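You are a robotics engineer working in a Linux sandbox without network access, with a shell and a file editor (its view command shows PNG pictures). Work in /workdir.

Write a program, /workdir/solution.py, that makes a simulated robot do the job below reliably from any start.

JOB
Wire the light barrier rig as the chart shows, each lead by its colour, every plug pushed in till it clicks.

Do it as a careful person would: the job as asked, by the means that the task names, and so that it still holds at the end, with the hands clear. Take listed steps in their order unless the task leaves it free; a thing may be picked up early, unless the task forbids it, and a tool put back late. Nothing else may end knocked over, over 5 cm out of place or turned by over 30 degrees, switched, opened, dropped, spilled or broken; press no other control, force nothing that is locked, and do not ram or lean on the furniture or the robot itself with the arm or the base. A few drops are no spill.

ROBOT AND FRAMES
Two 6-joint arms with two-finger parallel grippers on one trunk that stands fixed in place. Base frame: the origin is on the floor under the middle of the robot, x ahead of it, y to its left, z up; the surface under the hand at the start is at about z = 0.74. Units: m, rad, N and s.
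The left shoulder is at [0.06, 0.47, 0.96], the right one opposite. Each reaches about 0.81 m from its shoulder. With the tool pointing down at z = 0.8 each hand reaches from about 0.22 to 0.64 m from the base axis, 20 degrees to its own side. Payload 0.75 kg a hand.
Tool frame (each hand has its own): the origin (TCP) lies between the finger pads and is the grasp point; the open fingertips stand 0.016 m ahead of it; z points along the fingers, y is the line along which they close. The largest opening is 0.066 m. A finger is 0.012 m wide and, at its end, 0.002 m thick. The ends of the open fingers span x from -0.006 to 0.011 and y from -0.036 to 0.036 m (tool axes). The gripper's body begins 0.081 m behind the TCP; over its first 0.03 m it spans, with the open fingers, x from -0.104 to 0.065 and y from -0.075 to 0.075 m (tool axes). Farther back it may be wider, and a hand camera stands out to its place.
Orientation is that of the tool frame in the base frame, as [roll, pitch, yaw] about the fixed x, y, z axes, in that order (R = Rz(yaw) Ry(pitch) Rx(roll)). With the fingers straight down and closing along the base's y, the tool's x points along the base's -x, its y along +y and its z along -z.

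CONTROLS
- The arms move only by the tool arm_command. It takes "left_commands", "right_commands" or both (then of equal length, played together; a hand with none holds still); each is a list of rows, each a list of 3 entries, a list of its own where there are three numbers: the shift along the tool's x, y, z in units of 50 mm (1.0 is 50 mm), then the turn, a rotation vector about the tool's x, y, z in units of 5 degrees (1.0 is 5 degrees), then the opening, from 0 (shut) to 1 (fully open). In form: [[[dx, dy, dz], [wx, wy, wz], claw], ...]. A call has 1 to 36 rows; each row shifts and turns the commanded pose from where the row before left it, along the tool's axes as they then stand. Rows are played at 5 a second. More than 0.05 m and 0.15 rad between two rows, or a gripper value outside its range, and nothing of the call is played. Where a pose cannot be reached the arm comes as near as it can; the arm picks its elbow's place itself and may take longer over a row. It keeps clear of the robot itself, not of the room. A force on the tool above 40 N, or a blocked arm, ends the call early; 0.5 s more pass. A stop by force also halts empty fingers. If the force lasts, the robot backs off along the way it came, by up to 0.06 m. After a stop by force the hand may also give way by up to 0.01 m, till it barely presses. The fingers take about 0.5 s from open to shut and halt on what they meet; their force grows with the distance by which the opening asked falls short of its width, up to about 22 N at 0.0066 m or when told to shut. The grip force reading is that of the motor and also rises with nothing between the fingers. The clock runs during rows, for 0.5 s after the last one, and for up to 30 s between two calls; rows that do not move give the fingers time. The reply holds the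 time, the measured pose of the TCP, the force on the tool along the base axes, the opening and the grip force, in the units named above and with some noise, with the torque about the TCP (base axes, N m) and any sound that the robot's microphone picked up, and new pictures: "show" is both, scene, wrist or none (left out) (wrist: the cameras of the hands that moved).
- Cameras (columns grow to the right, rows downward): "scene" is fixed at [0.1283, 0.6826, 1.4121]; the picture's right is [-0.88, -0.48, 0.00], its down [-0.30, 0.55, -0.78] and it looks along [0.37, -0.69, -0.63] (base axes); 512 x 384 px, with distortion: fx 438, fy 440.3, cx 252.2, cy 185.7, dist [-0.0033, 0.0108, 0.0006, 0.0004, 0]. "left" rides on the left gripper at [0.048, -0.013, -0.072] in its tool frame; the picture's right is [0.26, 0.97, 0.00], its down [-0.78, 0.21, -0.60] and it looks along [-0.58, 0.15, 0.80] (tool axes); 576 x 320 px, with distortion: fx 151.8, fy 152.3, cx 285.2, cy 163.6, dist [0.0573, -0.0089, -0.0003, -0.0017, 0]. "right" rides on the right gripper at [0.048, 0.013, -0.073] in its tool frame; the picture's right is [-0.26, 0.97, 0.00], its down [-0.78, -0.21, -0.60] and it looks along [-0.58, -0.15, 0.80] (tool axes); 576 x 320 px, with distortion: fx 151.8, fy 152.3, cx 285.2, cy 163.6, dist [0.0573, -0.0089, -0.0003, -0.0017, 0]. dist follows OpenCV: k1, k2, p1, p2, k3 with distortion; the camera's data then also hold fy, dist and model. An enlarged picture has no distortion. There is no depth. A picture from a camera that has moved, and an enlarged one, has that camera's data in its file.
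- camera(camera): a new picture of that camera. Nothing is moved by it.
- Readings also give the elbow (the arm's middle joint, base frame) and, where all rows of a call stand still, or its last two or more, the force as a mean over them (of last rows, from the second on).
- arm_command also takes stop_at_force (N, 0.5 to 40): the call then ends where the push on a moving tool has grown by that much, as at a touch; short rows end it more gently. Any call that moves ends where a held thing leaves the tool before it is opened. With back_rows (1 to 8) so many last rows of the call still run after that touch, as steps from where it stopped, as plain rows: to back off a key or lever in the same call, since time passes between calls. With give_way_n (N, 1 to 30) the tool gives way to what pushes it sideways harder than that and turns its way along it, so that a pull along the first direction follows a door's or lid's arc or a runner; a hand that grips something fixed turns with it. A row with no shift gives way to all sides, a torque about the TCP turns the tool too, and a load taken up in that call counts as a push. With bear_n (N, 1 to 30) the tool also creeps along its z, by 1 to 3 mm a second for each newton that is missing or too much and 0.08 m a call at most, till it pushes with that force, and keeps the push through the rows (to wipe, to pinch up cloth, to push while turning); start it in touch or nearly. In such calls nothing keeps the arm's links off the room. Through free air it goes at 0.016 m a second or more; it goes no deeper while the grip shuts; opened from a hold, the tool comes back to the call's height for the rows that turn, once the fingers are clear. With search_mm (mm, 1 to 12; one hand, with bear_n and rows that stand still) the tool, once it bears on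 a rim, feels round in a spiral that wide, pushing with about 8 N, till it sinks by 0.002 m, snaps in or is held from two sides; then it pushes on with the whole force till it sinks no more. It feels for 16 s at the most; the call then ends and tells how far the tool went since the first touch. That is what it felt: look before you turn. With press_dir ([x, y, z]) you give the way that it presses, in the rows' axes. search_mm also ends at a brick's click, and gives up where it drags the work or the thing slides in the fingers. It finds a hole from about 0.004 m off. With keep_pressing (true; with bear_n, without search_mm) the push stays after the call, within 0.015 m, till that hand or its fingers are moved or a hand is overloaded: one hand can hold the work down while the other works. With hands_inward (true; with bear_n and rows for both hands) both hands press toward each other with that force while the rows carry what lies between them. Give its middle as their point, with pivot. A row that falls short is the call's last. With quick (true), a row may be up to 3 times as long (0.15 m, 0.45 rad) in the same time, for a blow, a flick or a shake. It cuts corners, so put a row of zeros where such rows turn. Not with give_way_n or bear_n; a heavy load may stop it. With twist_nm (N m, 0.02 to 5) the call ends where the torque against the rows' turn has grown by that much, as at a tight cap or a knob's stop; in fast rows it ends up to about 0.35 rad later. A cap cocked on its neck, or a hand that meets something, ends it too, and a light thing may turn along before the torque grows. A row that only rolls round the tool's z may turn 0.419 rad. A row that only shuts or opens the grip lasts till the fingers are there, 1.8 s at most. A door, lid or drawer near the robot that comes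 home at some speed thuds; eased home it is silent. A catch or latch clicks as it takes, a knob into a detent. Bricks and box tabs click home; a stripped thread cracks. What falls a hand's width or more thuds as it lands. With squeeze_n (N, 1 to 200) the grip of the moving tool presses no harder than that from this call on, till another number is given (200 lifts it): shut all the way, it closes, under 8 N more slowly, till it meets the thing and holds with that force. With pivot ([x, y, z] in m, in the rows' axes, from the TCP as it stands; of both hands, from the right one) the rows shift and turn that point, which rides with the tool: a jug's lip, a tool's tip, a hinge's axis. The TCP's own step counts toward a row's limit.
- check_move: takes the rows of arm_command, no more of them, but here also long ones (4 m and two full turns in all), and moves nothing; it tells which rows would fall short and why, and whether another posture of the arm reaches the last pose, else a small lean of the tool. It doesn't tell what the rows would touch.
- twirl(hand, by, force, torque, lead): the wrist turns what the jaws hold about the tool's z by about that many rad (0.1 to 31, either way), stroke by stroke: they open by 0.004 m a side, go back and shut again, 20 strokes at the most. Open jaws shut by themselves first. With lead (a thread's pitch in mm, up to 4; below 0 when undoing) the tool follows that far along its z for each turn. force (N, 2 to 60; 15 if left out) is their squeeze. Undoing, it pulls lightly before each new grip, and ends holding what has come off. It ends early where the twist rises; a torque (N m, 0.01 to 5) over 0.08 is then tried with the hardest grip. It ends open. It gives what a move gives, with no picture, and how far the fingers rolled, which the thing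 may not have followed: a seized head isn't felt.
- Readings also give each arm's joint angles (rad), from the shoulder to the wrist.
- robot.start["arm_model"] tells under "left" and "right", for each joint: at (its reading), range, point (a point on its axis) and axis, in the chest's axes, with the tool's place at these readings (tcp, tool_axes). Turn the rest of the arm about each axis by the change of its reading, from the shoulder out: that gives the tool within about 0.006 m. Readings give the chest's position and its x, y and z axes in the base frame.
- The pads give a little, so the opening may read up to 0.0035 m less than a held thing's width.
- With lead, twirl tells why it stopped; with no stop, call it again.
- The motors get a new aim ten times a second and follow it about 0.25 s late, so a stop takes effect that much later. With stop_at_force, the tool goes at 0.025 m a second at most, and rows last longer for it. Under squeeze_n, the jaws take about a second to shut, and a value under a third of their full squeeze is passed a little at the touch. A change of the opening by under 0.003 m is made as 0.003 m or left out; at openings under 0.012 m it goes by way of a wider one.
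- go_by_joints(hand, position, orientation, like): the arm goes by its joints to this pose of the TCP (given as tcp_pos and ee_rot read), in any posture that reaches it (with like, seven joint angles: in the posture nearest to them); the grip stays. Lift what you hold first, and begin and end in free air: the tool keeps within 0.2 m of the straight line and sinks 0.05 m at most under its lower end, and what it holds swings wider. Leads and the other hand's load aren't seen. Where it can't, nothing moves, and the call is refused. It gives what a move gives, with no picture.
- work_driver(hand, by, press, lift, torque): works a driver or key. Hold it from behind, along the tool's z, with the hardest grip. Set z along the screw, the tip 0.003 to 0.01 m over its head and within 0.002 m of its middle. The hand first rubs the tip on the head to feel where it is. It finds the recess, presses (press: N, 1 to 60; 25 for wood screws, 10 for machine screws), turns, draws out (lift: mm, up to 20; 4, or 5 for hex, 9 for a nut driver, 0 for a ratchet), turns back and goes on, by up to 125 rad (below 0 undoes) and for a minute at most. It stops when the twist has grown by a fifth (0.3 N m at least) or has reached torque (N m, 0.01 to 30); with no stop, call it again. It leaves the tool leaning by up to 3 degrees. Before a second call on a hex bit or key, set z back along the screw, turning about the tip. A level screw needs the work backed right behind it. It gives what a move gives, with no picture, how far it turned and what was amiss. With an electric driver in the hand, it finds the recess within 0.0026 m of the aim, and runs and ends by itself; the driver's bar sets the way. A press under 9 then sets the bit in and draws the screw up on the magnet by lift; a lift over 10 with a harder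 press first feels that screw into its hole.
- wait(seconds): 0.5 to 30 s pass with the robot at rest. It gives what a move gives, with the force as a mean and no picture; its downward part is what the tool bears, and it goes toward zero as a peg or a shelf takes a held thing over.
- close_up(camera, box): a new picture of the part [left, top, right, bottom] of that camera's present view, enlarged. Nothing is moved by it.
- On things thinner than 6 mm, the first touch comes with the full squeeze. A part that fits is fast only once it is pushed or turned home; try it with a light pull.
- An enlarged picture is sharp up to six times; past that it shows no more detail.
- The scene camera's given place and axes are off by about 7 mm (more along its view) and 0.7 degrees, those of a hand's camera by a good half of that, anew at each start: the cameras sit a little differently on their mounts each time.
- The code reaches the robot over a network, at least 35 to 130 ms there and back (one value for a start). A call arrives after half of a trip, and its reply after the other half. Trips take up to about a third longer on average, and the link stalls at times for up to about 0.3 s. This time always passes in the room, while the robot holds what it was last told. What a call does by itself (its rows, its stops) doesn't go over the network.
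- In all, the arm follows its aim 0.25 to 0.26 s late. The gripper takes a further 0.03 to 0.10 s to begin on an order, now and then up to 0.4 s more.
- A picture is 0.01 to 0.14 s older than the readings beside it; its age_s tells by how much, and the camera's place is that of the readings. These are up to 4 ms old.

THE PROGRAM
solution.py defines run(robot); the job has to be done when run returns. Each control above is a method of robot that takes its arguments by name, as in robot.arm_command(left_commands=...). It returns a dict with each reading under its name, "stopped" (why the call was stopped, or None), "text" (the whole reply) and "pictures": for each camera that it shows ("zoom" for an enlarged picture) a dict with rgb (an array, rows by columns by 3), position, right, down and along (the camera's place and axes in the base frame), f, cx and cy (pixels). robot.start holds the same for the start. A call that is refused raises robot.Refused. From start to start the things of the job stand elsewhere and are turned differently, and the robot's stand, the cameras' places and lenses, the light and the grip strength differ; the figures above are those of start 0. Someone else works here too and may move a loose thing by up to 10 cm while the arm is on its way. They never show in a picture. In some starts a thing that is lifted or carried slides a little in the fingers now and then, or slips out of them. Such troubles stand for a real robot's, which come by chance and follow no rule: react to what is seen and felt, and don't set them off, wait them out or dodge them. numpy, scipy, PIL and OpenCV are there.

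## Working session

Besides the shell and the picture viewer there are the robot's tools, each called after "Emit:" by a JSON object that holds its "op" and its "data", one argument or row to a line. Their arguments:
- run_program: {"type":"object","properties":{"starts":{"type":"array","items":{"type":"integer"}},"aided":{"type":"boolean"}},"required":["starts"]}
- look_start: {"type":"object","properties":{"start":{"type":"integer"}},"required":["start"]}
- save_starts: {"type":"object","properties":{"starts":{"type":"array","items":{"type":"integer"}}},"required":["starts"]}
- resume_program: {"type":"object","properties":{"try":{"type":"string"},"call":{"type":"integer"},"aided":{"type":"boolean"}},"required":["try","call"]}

Start 0 reads:
clock: 0.0
left_tcp_pos: [0.2605, 0.1259, 1.0936]
left_ee_rot: [3.128, -0.007, 3.138]
left_contact_force: [-0.3, -0.5, 0.1]
left_moment: [-0.05, 0.0, 0.0]
left_opening: 0.066
left_grasp_force: 0.1
left_joint angles: [1.044, 0.155, 0.0, 1.262, 0.0, 1.74, 1.038]
left_elbow: [0.1132, 0.379, 1.2469]
right_tcp_pos: [0.3372, -0.1031, 1.0049]
right_ee_rot: [-3.129, -0.009, -3.138]
right_contact_force: [-0.9, 0.4, -0.3]
right_moment: [-0.05, 0.0, -0.05]
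right_opening: 0.066
right_grasp_force: 0.0
right_joint angles: [0.923, 0.367, 0.0, 1.25, 0.0, 1.539, 0.918]
right_elbow: [0.1579, -0.3402, 1.2191]
chest position: [0.0, -0.0, 0.9601]
chest axes: [[1.0, 0.0, 0.0], [0.0, 1.0, 0.0], [0.0, 0.0, 1.0]]
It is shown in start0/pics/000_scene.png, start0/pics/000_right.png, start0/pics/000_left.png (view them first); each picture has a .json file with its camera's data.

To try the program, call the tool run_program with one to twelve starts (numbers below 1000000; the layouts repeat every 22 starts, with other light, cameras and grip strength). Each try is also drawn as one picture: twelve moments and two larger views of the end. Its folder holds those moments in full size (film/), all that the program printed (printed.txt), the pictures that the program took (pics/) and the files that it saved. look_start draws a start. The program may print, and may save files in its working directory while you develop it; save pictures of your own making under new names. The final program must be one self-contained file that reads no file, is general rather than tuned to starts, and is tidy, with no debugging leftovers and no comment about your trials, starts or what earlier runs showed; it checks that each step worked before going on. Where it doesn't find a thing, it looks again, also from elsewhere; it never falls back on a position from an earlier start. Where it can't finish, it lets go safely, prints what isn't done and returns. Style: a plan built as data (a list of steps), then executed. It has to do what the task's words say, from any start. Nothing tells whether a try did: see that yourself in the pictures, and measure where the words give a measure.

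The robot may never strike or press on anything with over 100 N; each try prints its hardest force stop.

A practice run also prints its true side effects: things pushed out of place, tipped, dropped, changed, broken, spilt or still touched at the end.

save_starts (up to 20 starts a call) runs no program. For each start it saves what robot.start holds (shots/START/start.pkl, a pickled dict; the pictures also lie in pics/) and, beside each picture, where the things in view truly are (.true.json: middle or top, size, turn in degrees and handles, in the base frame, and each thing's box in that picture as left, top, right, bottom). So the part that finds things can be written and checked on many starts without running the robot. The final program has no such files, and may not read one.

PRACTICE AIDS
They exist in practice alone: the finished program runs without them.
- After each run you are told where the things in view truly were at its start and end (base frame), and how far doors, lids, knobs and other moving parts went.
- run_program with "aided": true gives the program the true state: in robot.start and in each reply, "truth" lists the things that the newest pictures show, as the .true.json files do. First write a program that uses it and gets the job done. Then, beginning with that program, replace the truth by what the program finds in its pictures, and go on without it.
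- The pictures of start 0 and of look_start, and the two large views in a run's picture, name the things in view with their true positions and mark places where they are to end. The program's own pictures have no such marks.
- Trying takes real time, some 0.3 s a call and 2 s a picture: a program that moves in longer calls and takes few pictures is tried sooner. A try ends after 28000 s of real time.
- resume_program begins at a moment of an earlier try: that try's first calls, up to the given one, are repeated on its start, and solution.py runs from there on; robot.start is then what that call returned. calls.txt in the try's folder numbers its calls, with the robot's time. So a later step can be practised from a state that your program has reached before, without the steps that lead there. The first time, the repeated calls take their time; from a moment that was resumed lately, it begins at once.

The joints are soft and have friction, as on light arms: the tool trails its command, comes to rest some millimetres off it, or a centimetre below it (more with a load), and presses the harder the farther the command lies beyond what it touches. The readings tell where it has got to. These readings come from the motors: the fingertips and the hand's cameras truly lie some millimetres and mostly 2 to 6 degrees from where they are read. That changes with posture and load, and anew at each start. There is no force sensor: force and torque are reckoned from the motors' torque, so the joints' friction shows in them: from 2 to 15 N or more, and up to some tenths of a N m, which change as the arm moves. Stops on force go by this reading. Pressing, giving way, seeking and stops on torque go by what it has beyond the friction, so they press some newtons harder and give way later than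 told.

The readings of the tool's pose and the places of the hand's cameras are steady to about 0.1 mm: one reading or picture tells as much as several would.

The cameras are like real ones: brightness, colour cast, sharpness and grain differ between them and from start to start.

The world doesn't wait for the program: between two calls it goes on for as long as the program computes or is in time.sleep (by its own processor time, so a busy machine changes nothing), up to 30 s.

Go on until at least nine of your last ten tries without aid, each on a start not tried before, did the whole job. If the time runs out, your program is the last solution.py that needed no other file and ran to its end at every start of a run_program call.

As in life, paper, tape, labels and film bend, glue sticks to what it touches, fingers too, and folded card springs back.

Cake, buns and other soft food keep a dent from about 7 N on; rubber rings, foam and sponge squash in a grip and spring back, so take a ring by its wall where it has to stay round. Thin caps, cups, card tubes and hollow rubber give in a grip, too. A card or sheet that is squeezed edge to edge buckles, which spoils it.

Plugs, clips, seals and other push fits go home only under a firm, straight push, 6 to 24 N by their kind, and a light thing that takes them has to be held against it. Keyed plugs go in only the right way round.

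```bash
cd /workdir; ls -laR . | head -50; cat start0/pics/*.json; nproc; free -g; python3 -V
```

```text
.:
total 16
drwxr-xr-x  4 agent agent 4096 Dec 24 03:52 .
drwxr-xr-x 22 root  root  4096 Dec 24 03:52 ..
drwxr-xr-x  2 agent agent 4096 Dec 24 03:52 pics
drwxr-xr-x  3 agent agent 4096 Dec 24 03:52 start0

./pics:
total 8
drwxr-xr-x 2 agent agent 4096 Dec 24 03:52 .
drwxr-xr-x 4 agent agent 4096 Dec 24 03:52 ..

./start0:
total 12
drwxr-xr-x 3 agent agent 4096 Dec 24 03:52 .
drwxr-xr-x 4 agent agent 4096 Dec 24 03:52 ..
drwxr-xr-x 2 agent agent 4096 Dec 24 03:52 pics

./start0/pics:
total 848
drwxr-xr-x 2 agent agent   4096 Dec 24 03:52 .
drwxr-xr-x 3 agent agent   4096 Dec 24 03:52 ..
-rw-r--r-- 1 agent agent    277 Jan  1  1970 000_left.json
-rw-r--r-- 1 agent agent 289015 Jan  1  1970 000_left.png
-rw-r--r-- 1 agent agent    278 Jan  1  1970 000_right.json
-rw-r--r-- 1 agent agent 250025 Jan  1  1970 000_right.png
-rw-r--r-- 1 agent agent    277 Jan  1  1970 000_scene.json
-rw-r--r-- 1 agent agent 303090 Jan  1  1970 000_scene.png
{"position": [0.2128, 0.1118, 1.165], "right": [-0.2512, 0.9678, 0.0155], "down": [0.7811, 0.1933, 0.5937], "along": [0.5716, 0.1613, -0.8046], "f": 151.8, "cx": 285.2, "cy": 163.6, "fy": 152.3, "dist": [0.0573, -0.0089, -0.0003, -0.0017, 0], "model": "radial", "age_s": 0.034}{"position": [0.2896, -0.0901, 1.0783], "right": [0.2525, 0.9675, -0.0135], "down": [0.7818, -0.1957, 0.592], "along": [0.5702, -0.16, -0.8058], "f": 151.8, "cx": 285.2, "cy": 163.6, "fy": 152.3, "dist": [0.0573, -0.0089, -0.0003, -0.0017, 0], "model": "radial", "age_s": 0.043}{"position": [0.1283, 0.6826, 1.4121], "right": [-0.8796, -0.4758, 0.0], "down": [-0.2981, 0.5512, -0.7793], "along": [0.3708, -0.6854, -0.6266], "f": 438.0, "cx": 252.2, "cy": 185.7, "fy": 440.3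, "dist": [-0.0033, 0.0108, 0.0006, 0.0004, 0], "model": "radial", "age_s": 0.127}2
               total        used        free      shared  buff/cache   available
Mem:               3           0           3           0           0           3
Swap:              0           0           0
Python 3.13.15
```

View /workdir/start0/pics/000_scene.png

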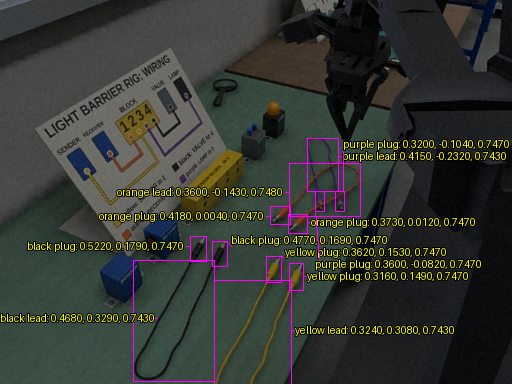

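View /workdir/start0/pics/000_right.png

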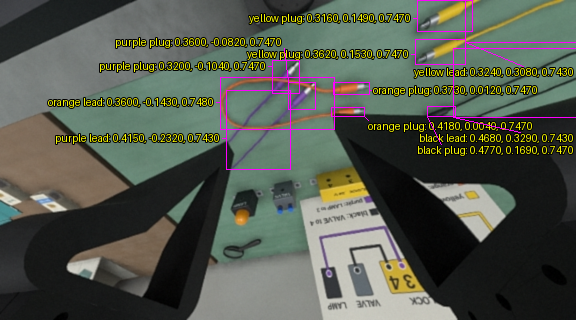

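View /workdir/start0/pics/000_left.png

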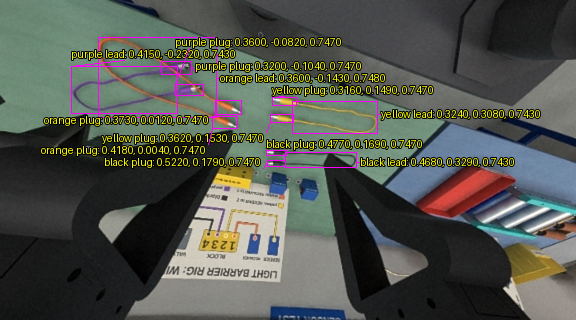

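Emit:
{"op": "save_starts", "data": {
  "starts": [0,1,2,3,4,5,6,7,8,9,10,11,12,13,14,15,16,17,18,19]
}}

```text
shots/0: start.pkl, pics/000_scene.true.json, pics/000_right.true.json, pics/000_left.true.json
shots/1: start.pkl, pics/000_scene.true.json, pics/000_right.true.json, pics/000_left.true.json
shots/2: start.pkl, pics/000_scene.true.json, pics/000_right.true.json, pics/000_left.true.json
shots/3: start.pkl, pics/000_scene.true.json, pics/000_right.true.json, pics/000_left.true.json
shots/4: start.pkl, pics/000_scene.true.json, pics/000_right.true.json, pics/000_left.true.json
shots/5: start.pkl, pics/000_scene.true.json, pics/000_right.true.json, pics/000_left.true.json
shots/6: start.pkl, pics/000_scene.true.json, pics/000_right.true.json, pics/000_left.true.json
shots/7: start.pkl, pics/000_scene.true.json, pics/000_right.true.json, pics/000_left.true.json
shots/8: start.pkl, pics/000_scene.true.json, pics/000_right.true.json, pics/000_left.true.json
shots/9: start.pkl, pics/000_scene.true.json, pics/000_right.true.json, pics/000_left.true.json
shots/10: start.pkl, pics/000_scene.true.json, pics/000_right.true.json, pics/000_left.true.json
shots/11: start.pkl, pics/000_scene.true.json, pics/000_right.true.json, pics/000_left.true.json
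shots/12: start.pkl, pics/000_scene.true.json, pics/000_right.true.json, pics/000_left.true.json
shots/13: start.pkl, pics/000_scene.true.json, pics/000_right.true.json, pics/000_left.true.json
shots/14: start.pkl, pics/000_scene.true.json, pics/000_right.true.json, pics/000_left.true.json
shots/15: start.pkl, pics/000_scene.true.json, pics/000_right.true.json, pics/000_left.true.json
shots/16: start.pkl, pics/000_scene.true.json, pics/000_right.true.json, pics/000_left.true.json
shots/17: start.pkl, pics/000_scene.true.json, pics/000_right.true.json, pics/000_left.true.json
shots/18: start.pkl, pics/000_scene.true.json, pics/000_right.true.json, pics/000_left.true.json
shots/19: start.pkl, pics/000_scene.true.json, pics/000_right.true.json, pics/000_left.true.json
```

Emit:
{"op": "save_starts", "data": {
  "starts": [20,21,22,23,24,25,26,27,28,29,30,31,32,33,34,35,36,37,38,39]
}}

```text
shots/20: start.pkl, pics/000_scene.true.json, pics/000_right.true.json, pics/000_left.true.json
shots/21: start.pkl, pics/000_scene.true.json, pics/000_right.true.json, pics/000_left.true.json
shots/22: start.pkl, pics/000_scene.true.json, pics/000_right.true.json, pics/000_left.true.json
shots/23: start.pkl, pics/000_scene.true.json, pics/000_right.true.json, pics/000_left.true.json
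shots/24: start.pkl, pics/000_scene.true.json, pics/000_right.true.json, pics/000_left.true.json
shots/25: start.pkl, pics/000_scene.true.json, pics/000_right.true.json, pics/000_left.true.json
shots/26: start.pkl, pics/000_scene.true.json, pics/000_right.true.json, pics/000_left.true.json
shots/27: start.pkl, pics/000_scene.true.json, pics/000_right.true.json, pics/000_left.true.json
shots/28: start.pkl, pics/000_scene.true.json, pics/000_right.true.json, pics/000_left.true.json
shots/29: start.pkl, pics/000_scene.true.json, pics/000_right.true.json, pics/000_left.true.json
shots/30: start.pkl, pics/000_scene.true.json, pics/000_right.true.json, pics/000_left.true.json
shots/31: start.pkl, pics/000_scene.true.json, pics/000_right.true.json, pics/000_left.true.json
shots/32: start.pkl, pics/000_scene.true.json, pics/000_right.true.json, pics/000_left.true.json
shots/33: start.pkl, pics/000_scene.true.json, pics/000_right.true.json, pics/000_left.true.json
shots/34: start.pkl, pics/000_scene.true.json, pics/000_right.true.json, pics/000_left.true.json
shots/35: start.pkl, pics/000_scene.true.json, pics/000_right.true.json, pics/000_left.true.json
shots/36: start.pkl, pics/000_scene.true.json, pics/000_right.true.json, pics/000_left.true.json
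shots/37: start.pkl, pics/000_scene.true.json, pics/000_right.true.json, pics/000_left.true.json
shots/38: start.pkl, pics/000_scene.true.json, pics/000_right.true.json, pics/000_left.true.json
shots/39: start.pkl, pics/000_scene.true.json, pics/000_right.true.json, pics/000_left.true.json
```

```bash
cd /workdir; ls -R shots/0; cat shots/0/pics/000_scene.true.json; echo; python3 -c "
import pickle,pprint,numpy as np
d=pickle.load(open('shots/0/start.pkl','rb'))
for k,v in d.items():
    if k=='pictures':
        for c,p in v.items(): print(c,{a:(b.shape if a=='rgb' else b) for a,b in p.items()})
    else: print(k); pprint.pprint(v,width=200)
"; pip list 2>/dev/null
```

```text
shots/0:
pics
start.pkl

shots/0/pics:
000_left.json
000_left.png
000_left.true.json
000_right.json
000_right.png
000_right.true.json
000_scene.json
000_scene.png
000_scene.true.json
{"time_s": 0.0, "things": [{"name": "yellow lead", "centre": [0.324, 0.308, 0.743], "corners": [[0.294, 0.416, 0.742], [0.313, 0.179, 0.747], [0.359, 0.184, 0.747], [0.328, 0.422, 0.742]], "top_z": 0.747, "box": [214, 280, 291, 385]}, {"name": "yellow plug", "centre": [0.316, 0.149, 0.747], "size": [0.015, 0.015, 0.065], "yaw": 178.0, "tilt": 90, "foot_top_z": [0.74, 0.755], "box": [289, 263, 303, 290]}, {"name": "yellow plug", "centre": [0.362, 0.153, 0.747], "size": [0.015, 0.015, 0.065], "yaw": 16.0, "tilt": 90, "foot_top_z": [0.74, 0.755], "box": [266, 256, 281, 282]}, {"name": "orange lead", "centre": [0.36, -0.143, 0.748], "corners": [[0.313, -0.23, 0.742], [0.368, -0.244, 0.745], [0.413, -0.026, 0.747], [0.368, -0.018, 0.747]], "top_z": 0.758, "box": [289, 163, 360, 216]}, {"name": "orange plug", "centre": [0.373, 0.012, 0.747], "size": [0.015, 0.015, 0.065], "yaw": 164.0, "tilt": 90, "foot_top_z": [0.74, 0.755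], "box": [288, 214, 307, 233]}, {"name": "orange plug", "centre": [0.418, 0.004, 0.747], "size": [0.015, 0.015, 0.065], "yaw": -7.0, "tilt": 90, "foot_top_z": [0.739, 0.755], "box": [270, 206, 290, 224]}, {"name": "black lead", "centre": [0.468, 0.329, 0.743], "corners": [[0.427, 0.433, 0.742], [0.471, 0.199, 0.747], [0.516, 0.208, 0.747], [0.462, 0.445, 0.742]], "top_z": 0.747, "box": [133, 260, 214, 381]}, {"name": "black plug", "centre": [0.477, 0.169, 0.747], "size": [0.015, 0.015, 0.065], "yaw": 180.0, "tilt": 90, "foot_top_z": [0.74, 0.755], "box": [212, 241, 227, 266]}, {"name": "black plug", "centre": [0.522, 0.179, 0.747], "size": [0.015, 0.015, 0.065], "yaw": -176.0, "tilt": 90, "foot_top_z": [0.74, 0.755], "box": [190, 236, 206, 261]}, {"name": "purple lead", "centre": [0.415, -0.232, 0.743], "corners": [[0.335, -0.131, 0.747], [0.451, -0.336, 0.742], [0.483, -0.32, 0.742], [0.375, -0.109, 0.747]], "top_z": 0.747, "box": [307, 138, 338, 191]}, {"name": "purple plug", "centre": [0.32, -0.104, 0.747], "size": [0.015, 0.015, 0.065], "yaw": -158.0, "tilt": 90, "foot_top_z": [0.74, 0.755], "box": [335, 191, 344, 211]}, {"name": "purple plug", "centre": [0.36, -0.082, 0.747], "size": [0.015, 0.015, 0.065], "yaw": 36.0, "tilt": 90, "foot_top_z": [0.74, 0.755], "box": [315, 191, 324, 211]}]}
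stopped
None
text
('clock: 0.0\n'
 'left_tcp_pos: [0.2605, 0.1259, 1.0936]\n'
 'left_ee_rot: [3.128, -0.007, 3.138]\n'
 'left_contact_force: [-0.3, -0.5, 0.1]\n'
 'left_moment: [-0.05, 0.0, 0.0]\n'
 'left_opening: 0.066\n'
 'left_grasp_force: 0.1\n'
 'left_joint angles: [1.044, 0.155, 0.0, 1.262, 0.0, 1.74, 1.038]\n'
 'left_elbow: [0.1132, 0.379, 1.2469]\n'
 'right_tcp_pos: [0.3372, -0.1031, 1.0049]\n'
 'right_ee_rot: [-3.129, -0.009, -3.138]\n'
 'right_contact_force: [-0.9, 0.4, -0.3]\n'
 'right_moment: [-0.05, 0.0, -0.05]\n'
 'right_opening: 0.066\n'
 'right_grasp_force: 0.0\n'
 'right_joint angles: [0.923, 0.367, 0.0, 1.25, 0.0, 1.539, 0.918]\n'
 'right_elbow: [0.1579, -0.3402, 1.2191]\n'
 'chest position: [0.0, -0.0, 0.9601]\n'
 'chest axes: [[1.0, 0.0, 0.0], [0.0, 1.0, 0.0], [0.0, 0.0, 1.0]]')
clock
0.0
left_tcp_pos
[0.2605, 0.1259, 1.0936]
left_ee_rot
[3.128, -0.007, 3.138]
left_contact_force
[-0.3, -0.5, 0.1]
left_moment
[-0.05, 0.0, 0.0]
left_opening
0.066
left_grasp_force
0.1
left_joint angles
[1.044, 0.155, 0.0, 1.262, 0.0, 1.74, 1.038]
left_elbow
[0.1132, 0.379, 1.2469]
right_tcp_pos
[0.3372, -0.1031, 1.0049]
right_ee_rot
[-3.129, -0.009, -3.138]
right_contact_force
[-0.9, 0.4, -0.3]
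right_moment
[-0.05, 0.0, -0.05]
right_opening
0.066
right_grasp_force
0.0
right_joint angles
[0.923, 0.367, 0.0, 1.25, 0.0, 1.539, 0.918]
right_elbow
[0.1579, -0.3402, 1.2191]
chest position
[0.0, -0.0, 0.9601]
chest axes
[[1.0, 0.0, 0.0], [0.0, 1.0, 0.0], [0.0, 0.0, 1.0]]
scene {'position': array([0.1283, 0.6826, 1.4121]), 'right': array([-0.8796, -0.4758,  0.    ]), 'down': array([-0.2981,  0.5512, -0.7793]), 'along': array([ 0.3708, -0.6854, -0.6266]), 'f': 438.0, 'cx': 252.2, 'cy': 185.7, 'fy': 440.3, 'dist': array([-0.0033,  0.0108,  0.0006,  0.0004,  0.    ]), 'model': 'radial', 'age_s': 0.127, 'rgb': (384, 512, 3)}
right {'position': array([ 0.2896, -0.0901,  1.0783]), 'right': array([ 0.2525,  0.9675, -0.0135]), 'down': array([ 0.7818, -0.1957,  0.592 ]), 'along': array([ 0.5702, -0.16  , -0.8058]), 'f': 151.8, 'cx': 285.2, 'cy': 163.6, 'fy': 152.3, 'dist': array([ 0.0573, -0.0089, -0.0003, -0.0017,  0.    ]), 'model': 'radial', 'age_s': 0.043, 'rgb': (320, 576, 3)}
left {'position': array([0.2128, 0.1118, 1.165 ]), 'right': array([-0.2512,  0.9678,  0.0155]), 'down': array([0.7811, 0.1933, 0.5937]), 'along': array([ 0.5716,  0.1613, -0.8046]), 'f': 151.8, 'cx': 285.2, 'cy': 163.6, 'fy': 152.3, 'dist': array([ 0.0573, -0.0089, -0.0003, -0.0017,  0.    ]), 'model': 'radial', 'age_s': 0.034, 'rgb': (320, 576, 3)}
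arm_model
{'left': {'at': [1.04318, 0.15516, 0.0, 1.26205, 0.0, 1.74079, 1.03847],
          'axis': [[0.0, 0.0, -1.0], [0.864, 0.5034, 0.0], [0.0, 0.0, 0.0], [0.864, 0.5034, 0.0], [-0.4975, 0.8539, -0.1531], [0.864, 0.5034, 0.0001], [0.0081, -0.0141, 0.9999]],
          'point': [[0.06, 0.47, -0.0481], [0.06, 0.47, 0.0], [0.06, 0.47, 0.0], [0.1129, 0.3791, 0.2872], [0.2124, 0.2084, 0.3178], [0.2622, 0.123, 0.3331], [0.2613, 0.1244, 0.2284]],
          'range': [[-3.05433, 3.05433], [-1.81514, 1.22173], [0.0, 0.0], [0.03491, 3.10669], [-3.05433, 3.05433], [-1.8326, 2.19911], [-3.05433, 3.05433]],
          'slides': [False, False, False, False, False, False, False],
          'tcp': [0.2606, 0.1258, 0.1334],
          'tool_axes': [[-1.0, 0.0039, 0.0074], [0.004, 0.9999, 0.014], [-0.0073, 0.0141, -0.9999]]},
 'right': {'at': [0.9238, 0.36739, 0.0, 1.24983, 0.00087, 1.5399, 0.91857],
           'axis': [[0.0, 0.0, 1.0], [-0.7979, 0.6028, 0.0], [0.0, 0.0, 0.0], [-0.7979, 0.6028, 0.0], [0.6022, 0.797, -0.0464], [-0.7978, 0.6029, 0.0008], [-0.01, -0.0119, -0.9999]],
           'point': [[0.06, -0.47, -0.048], [0.06, -0.47, 0.0], [0.06, -0.47, 0.0], [0.1585, -0.3397, 0.2586], [0.2789, -0.1803, 0.2493], [0.3391, -0.1006, 0.2447], [0.3381, -0.1018, 0.1399]],
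           'range': [[-3.05433, 3.05433], [-1.81514, 1.22173], [0.0, 0.0], [0.03491, 3.10669], [-3.05433, 3.05433], [-1.8326, 2.19911], [-3.05433, 3.05433]],
           'slides': [False, False, False, False, False, False, False],
           'tcp': [0.3372, -0.103, 0.0449],
           'tool_axes': [[-0.9999, -0.0042, 0.0093], [-0.0044, 0.9999, -0.0118], [-0.0092, -0.0119, -0.9999]]}}
```

```bash
cd /workdir; mkdir -p v; python3 -c "
from PIL import Image
for n,rng in enumerate([range(0,6),range(6,12),range(12,18),range(18,24)]):
    im=Image.new('RGB',(512*3,384*2))
    for i,s in enumerate(rng):
        im.paste(Image.open(f'shots/{s}/pics/000_scene.png'),(512*(i%3),384*(i//3)))
    im.save(f'v/scenes{n}.png')
Image.open('shots/0/pics/000_scene.png').resize((1536,1152),Image.LANCZOS).save('v/s0.png')
"
```

```text
(no output)
```

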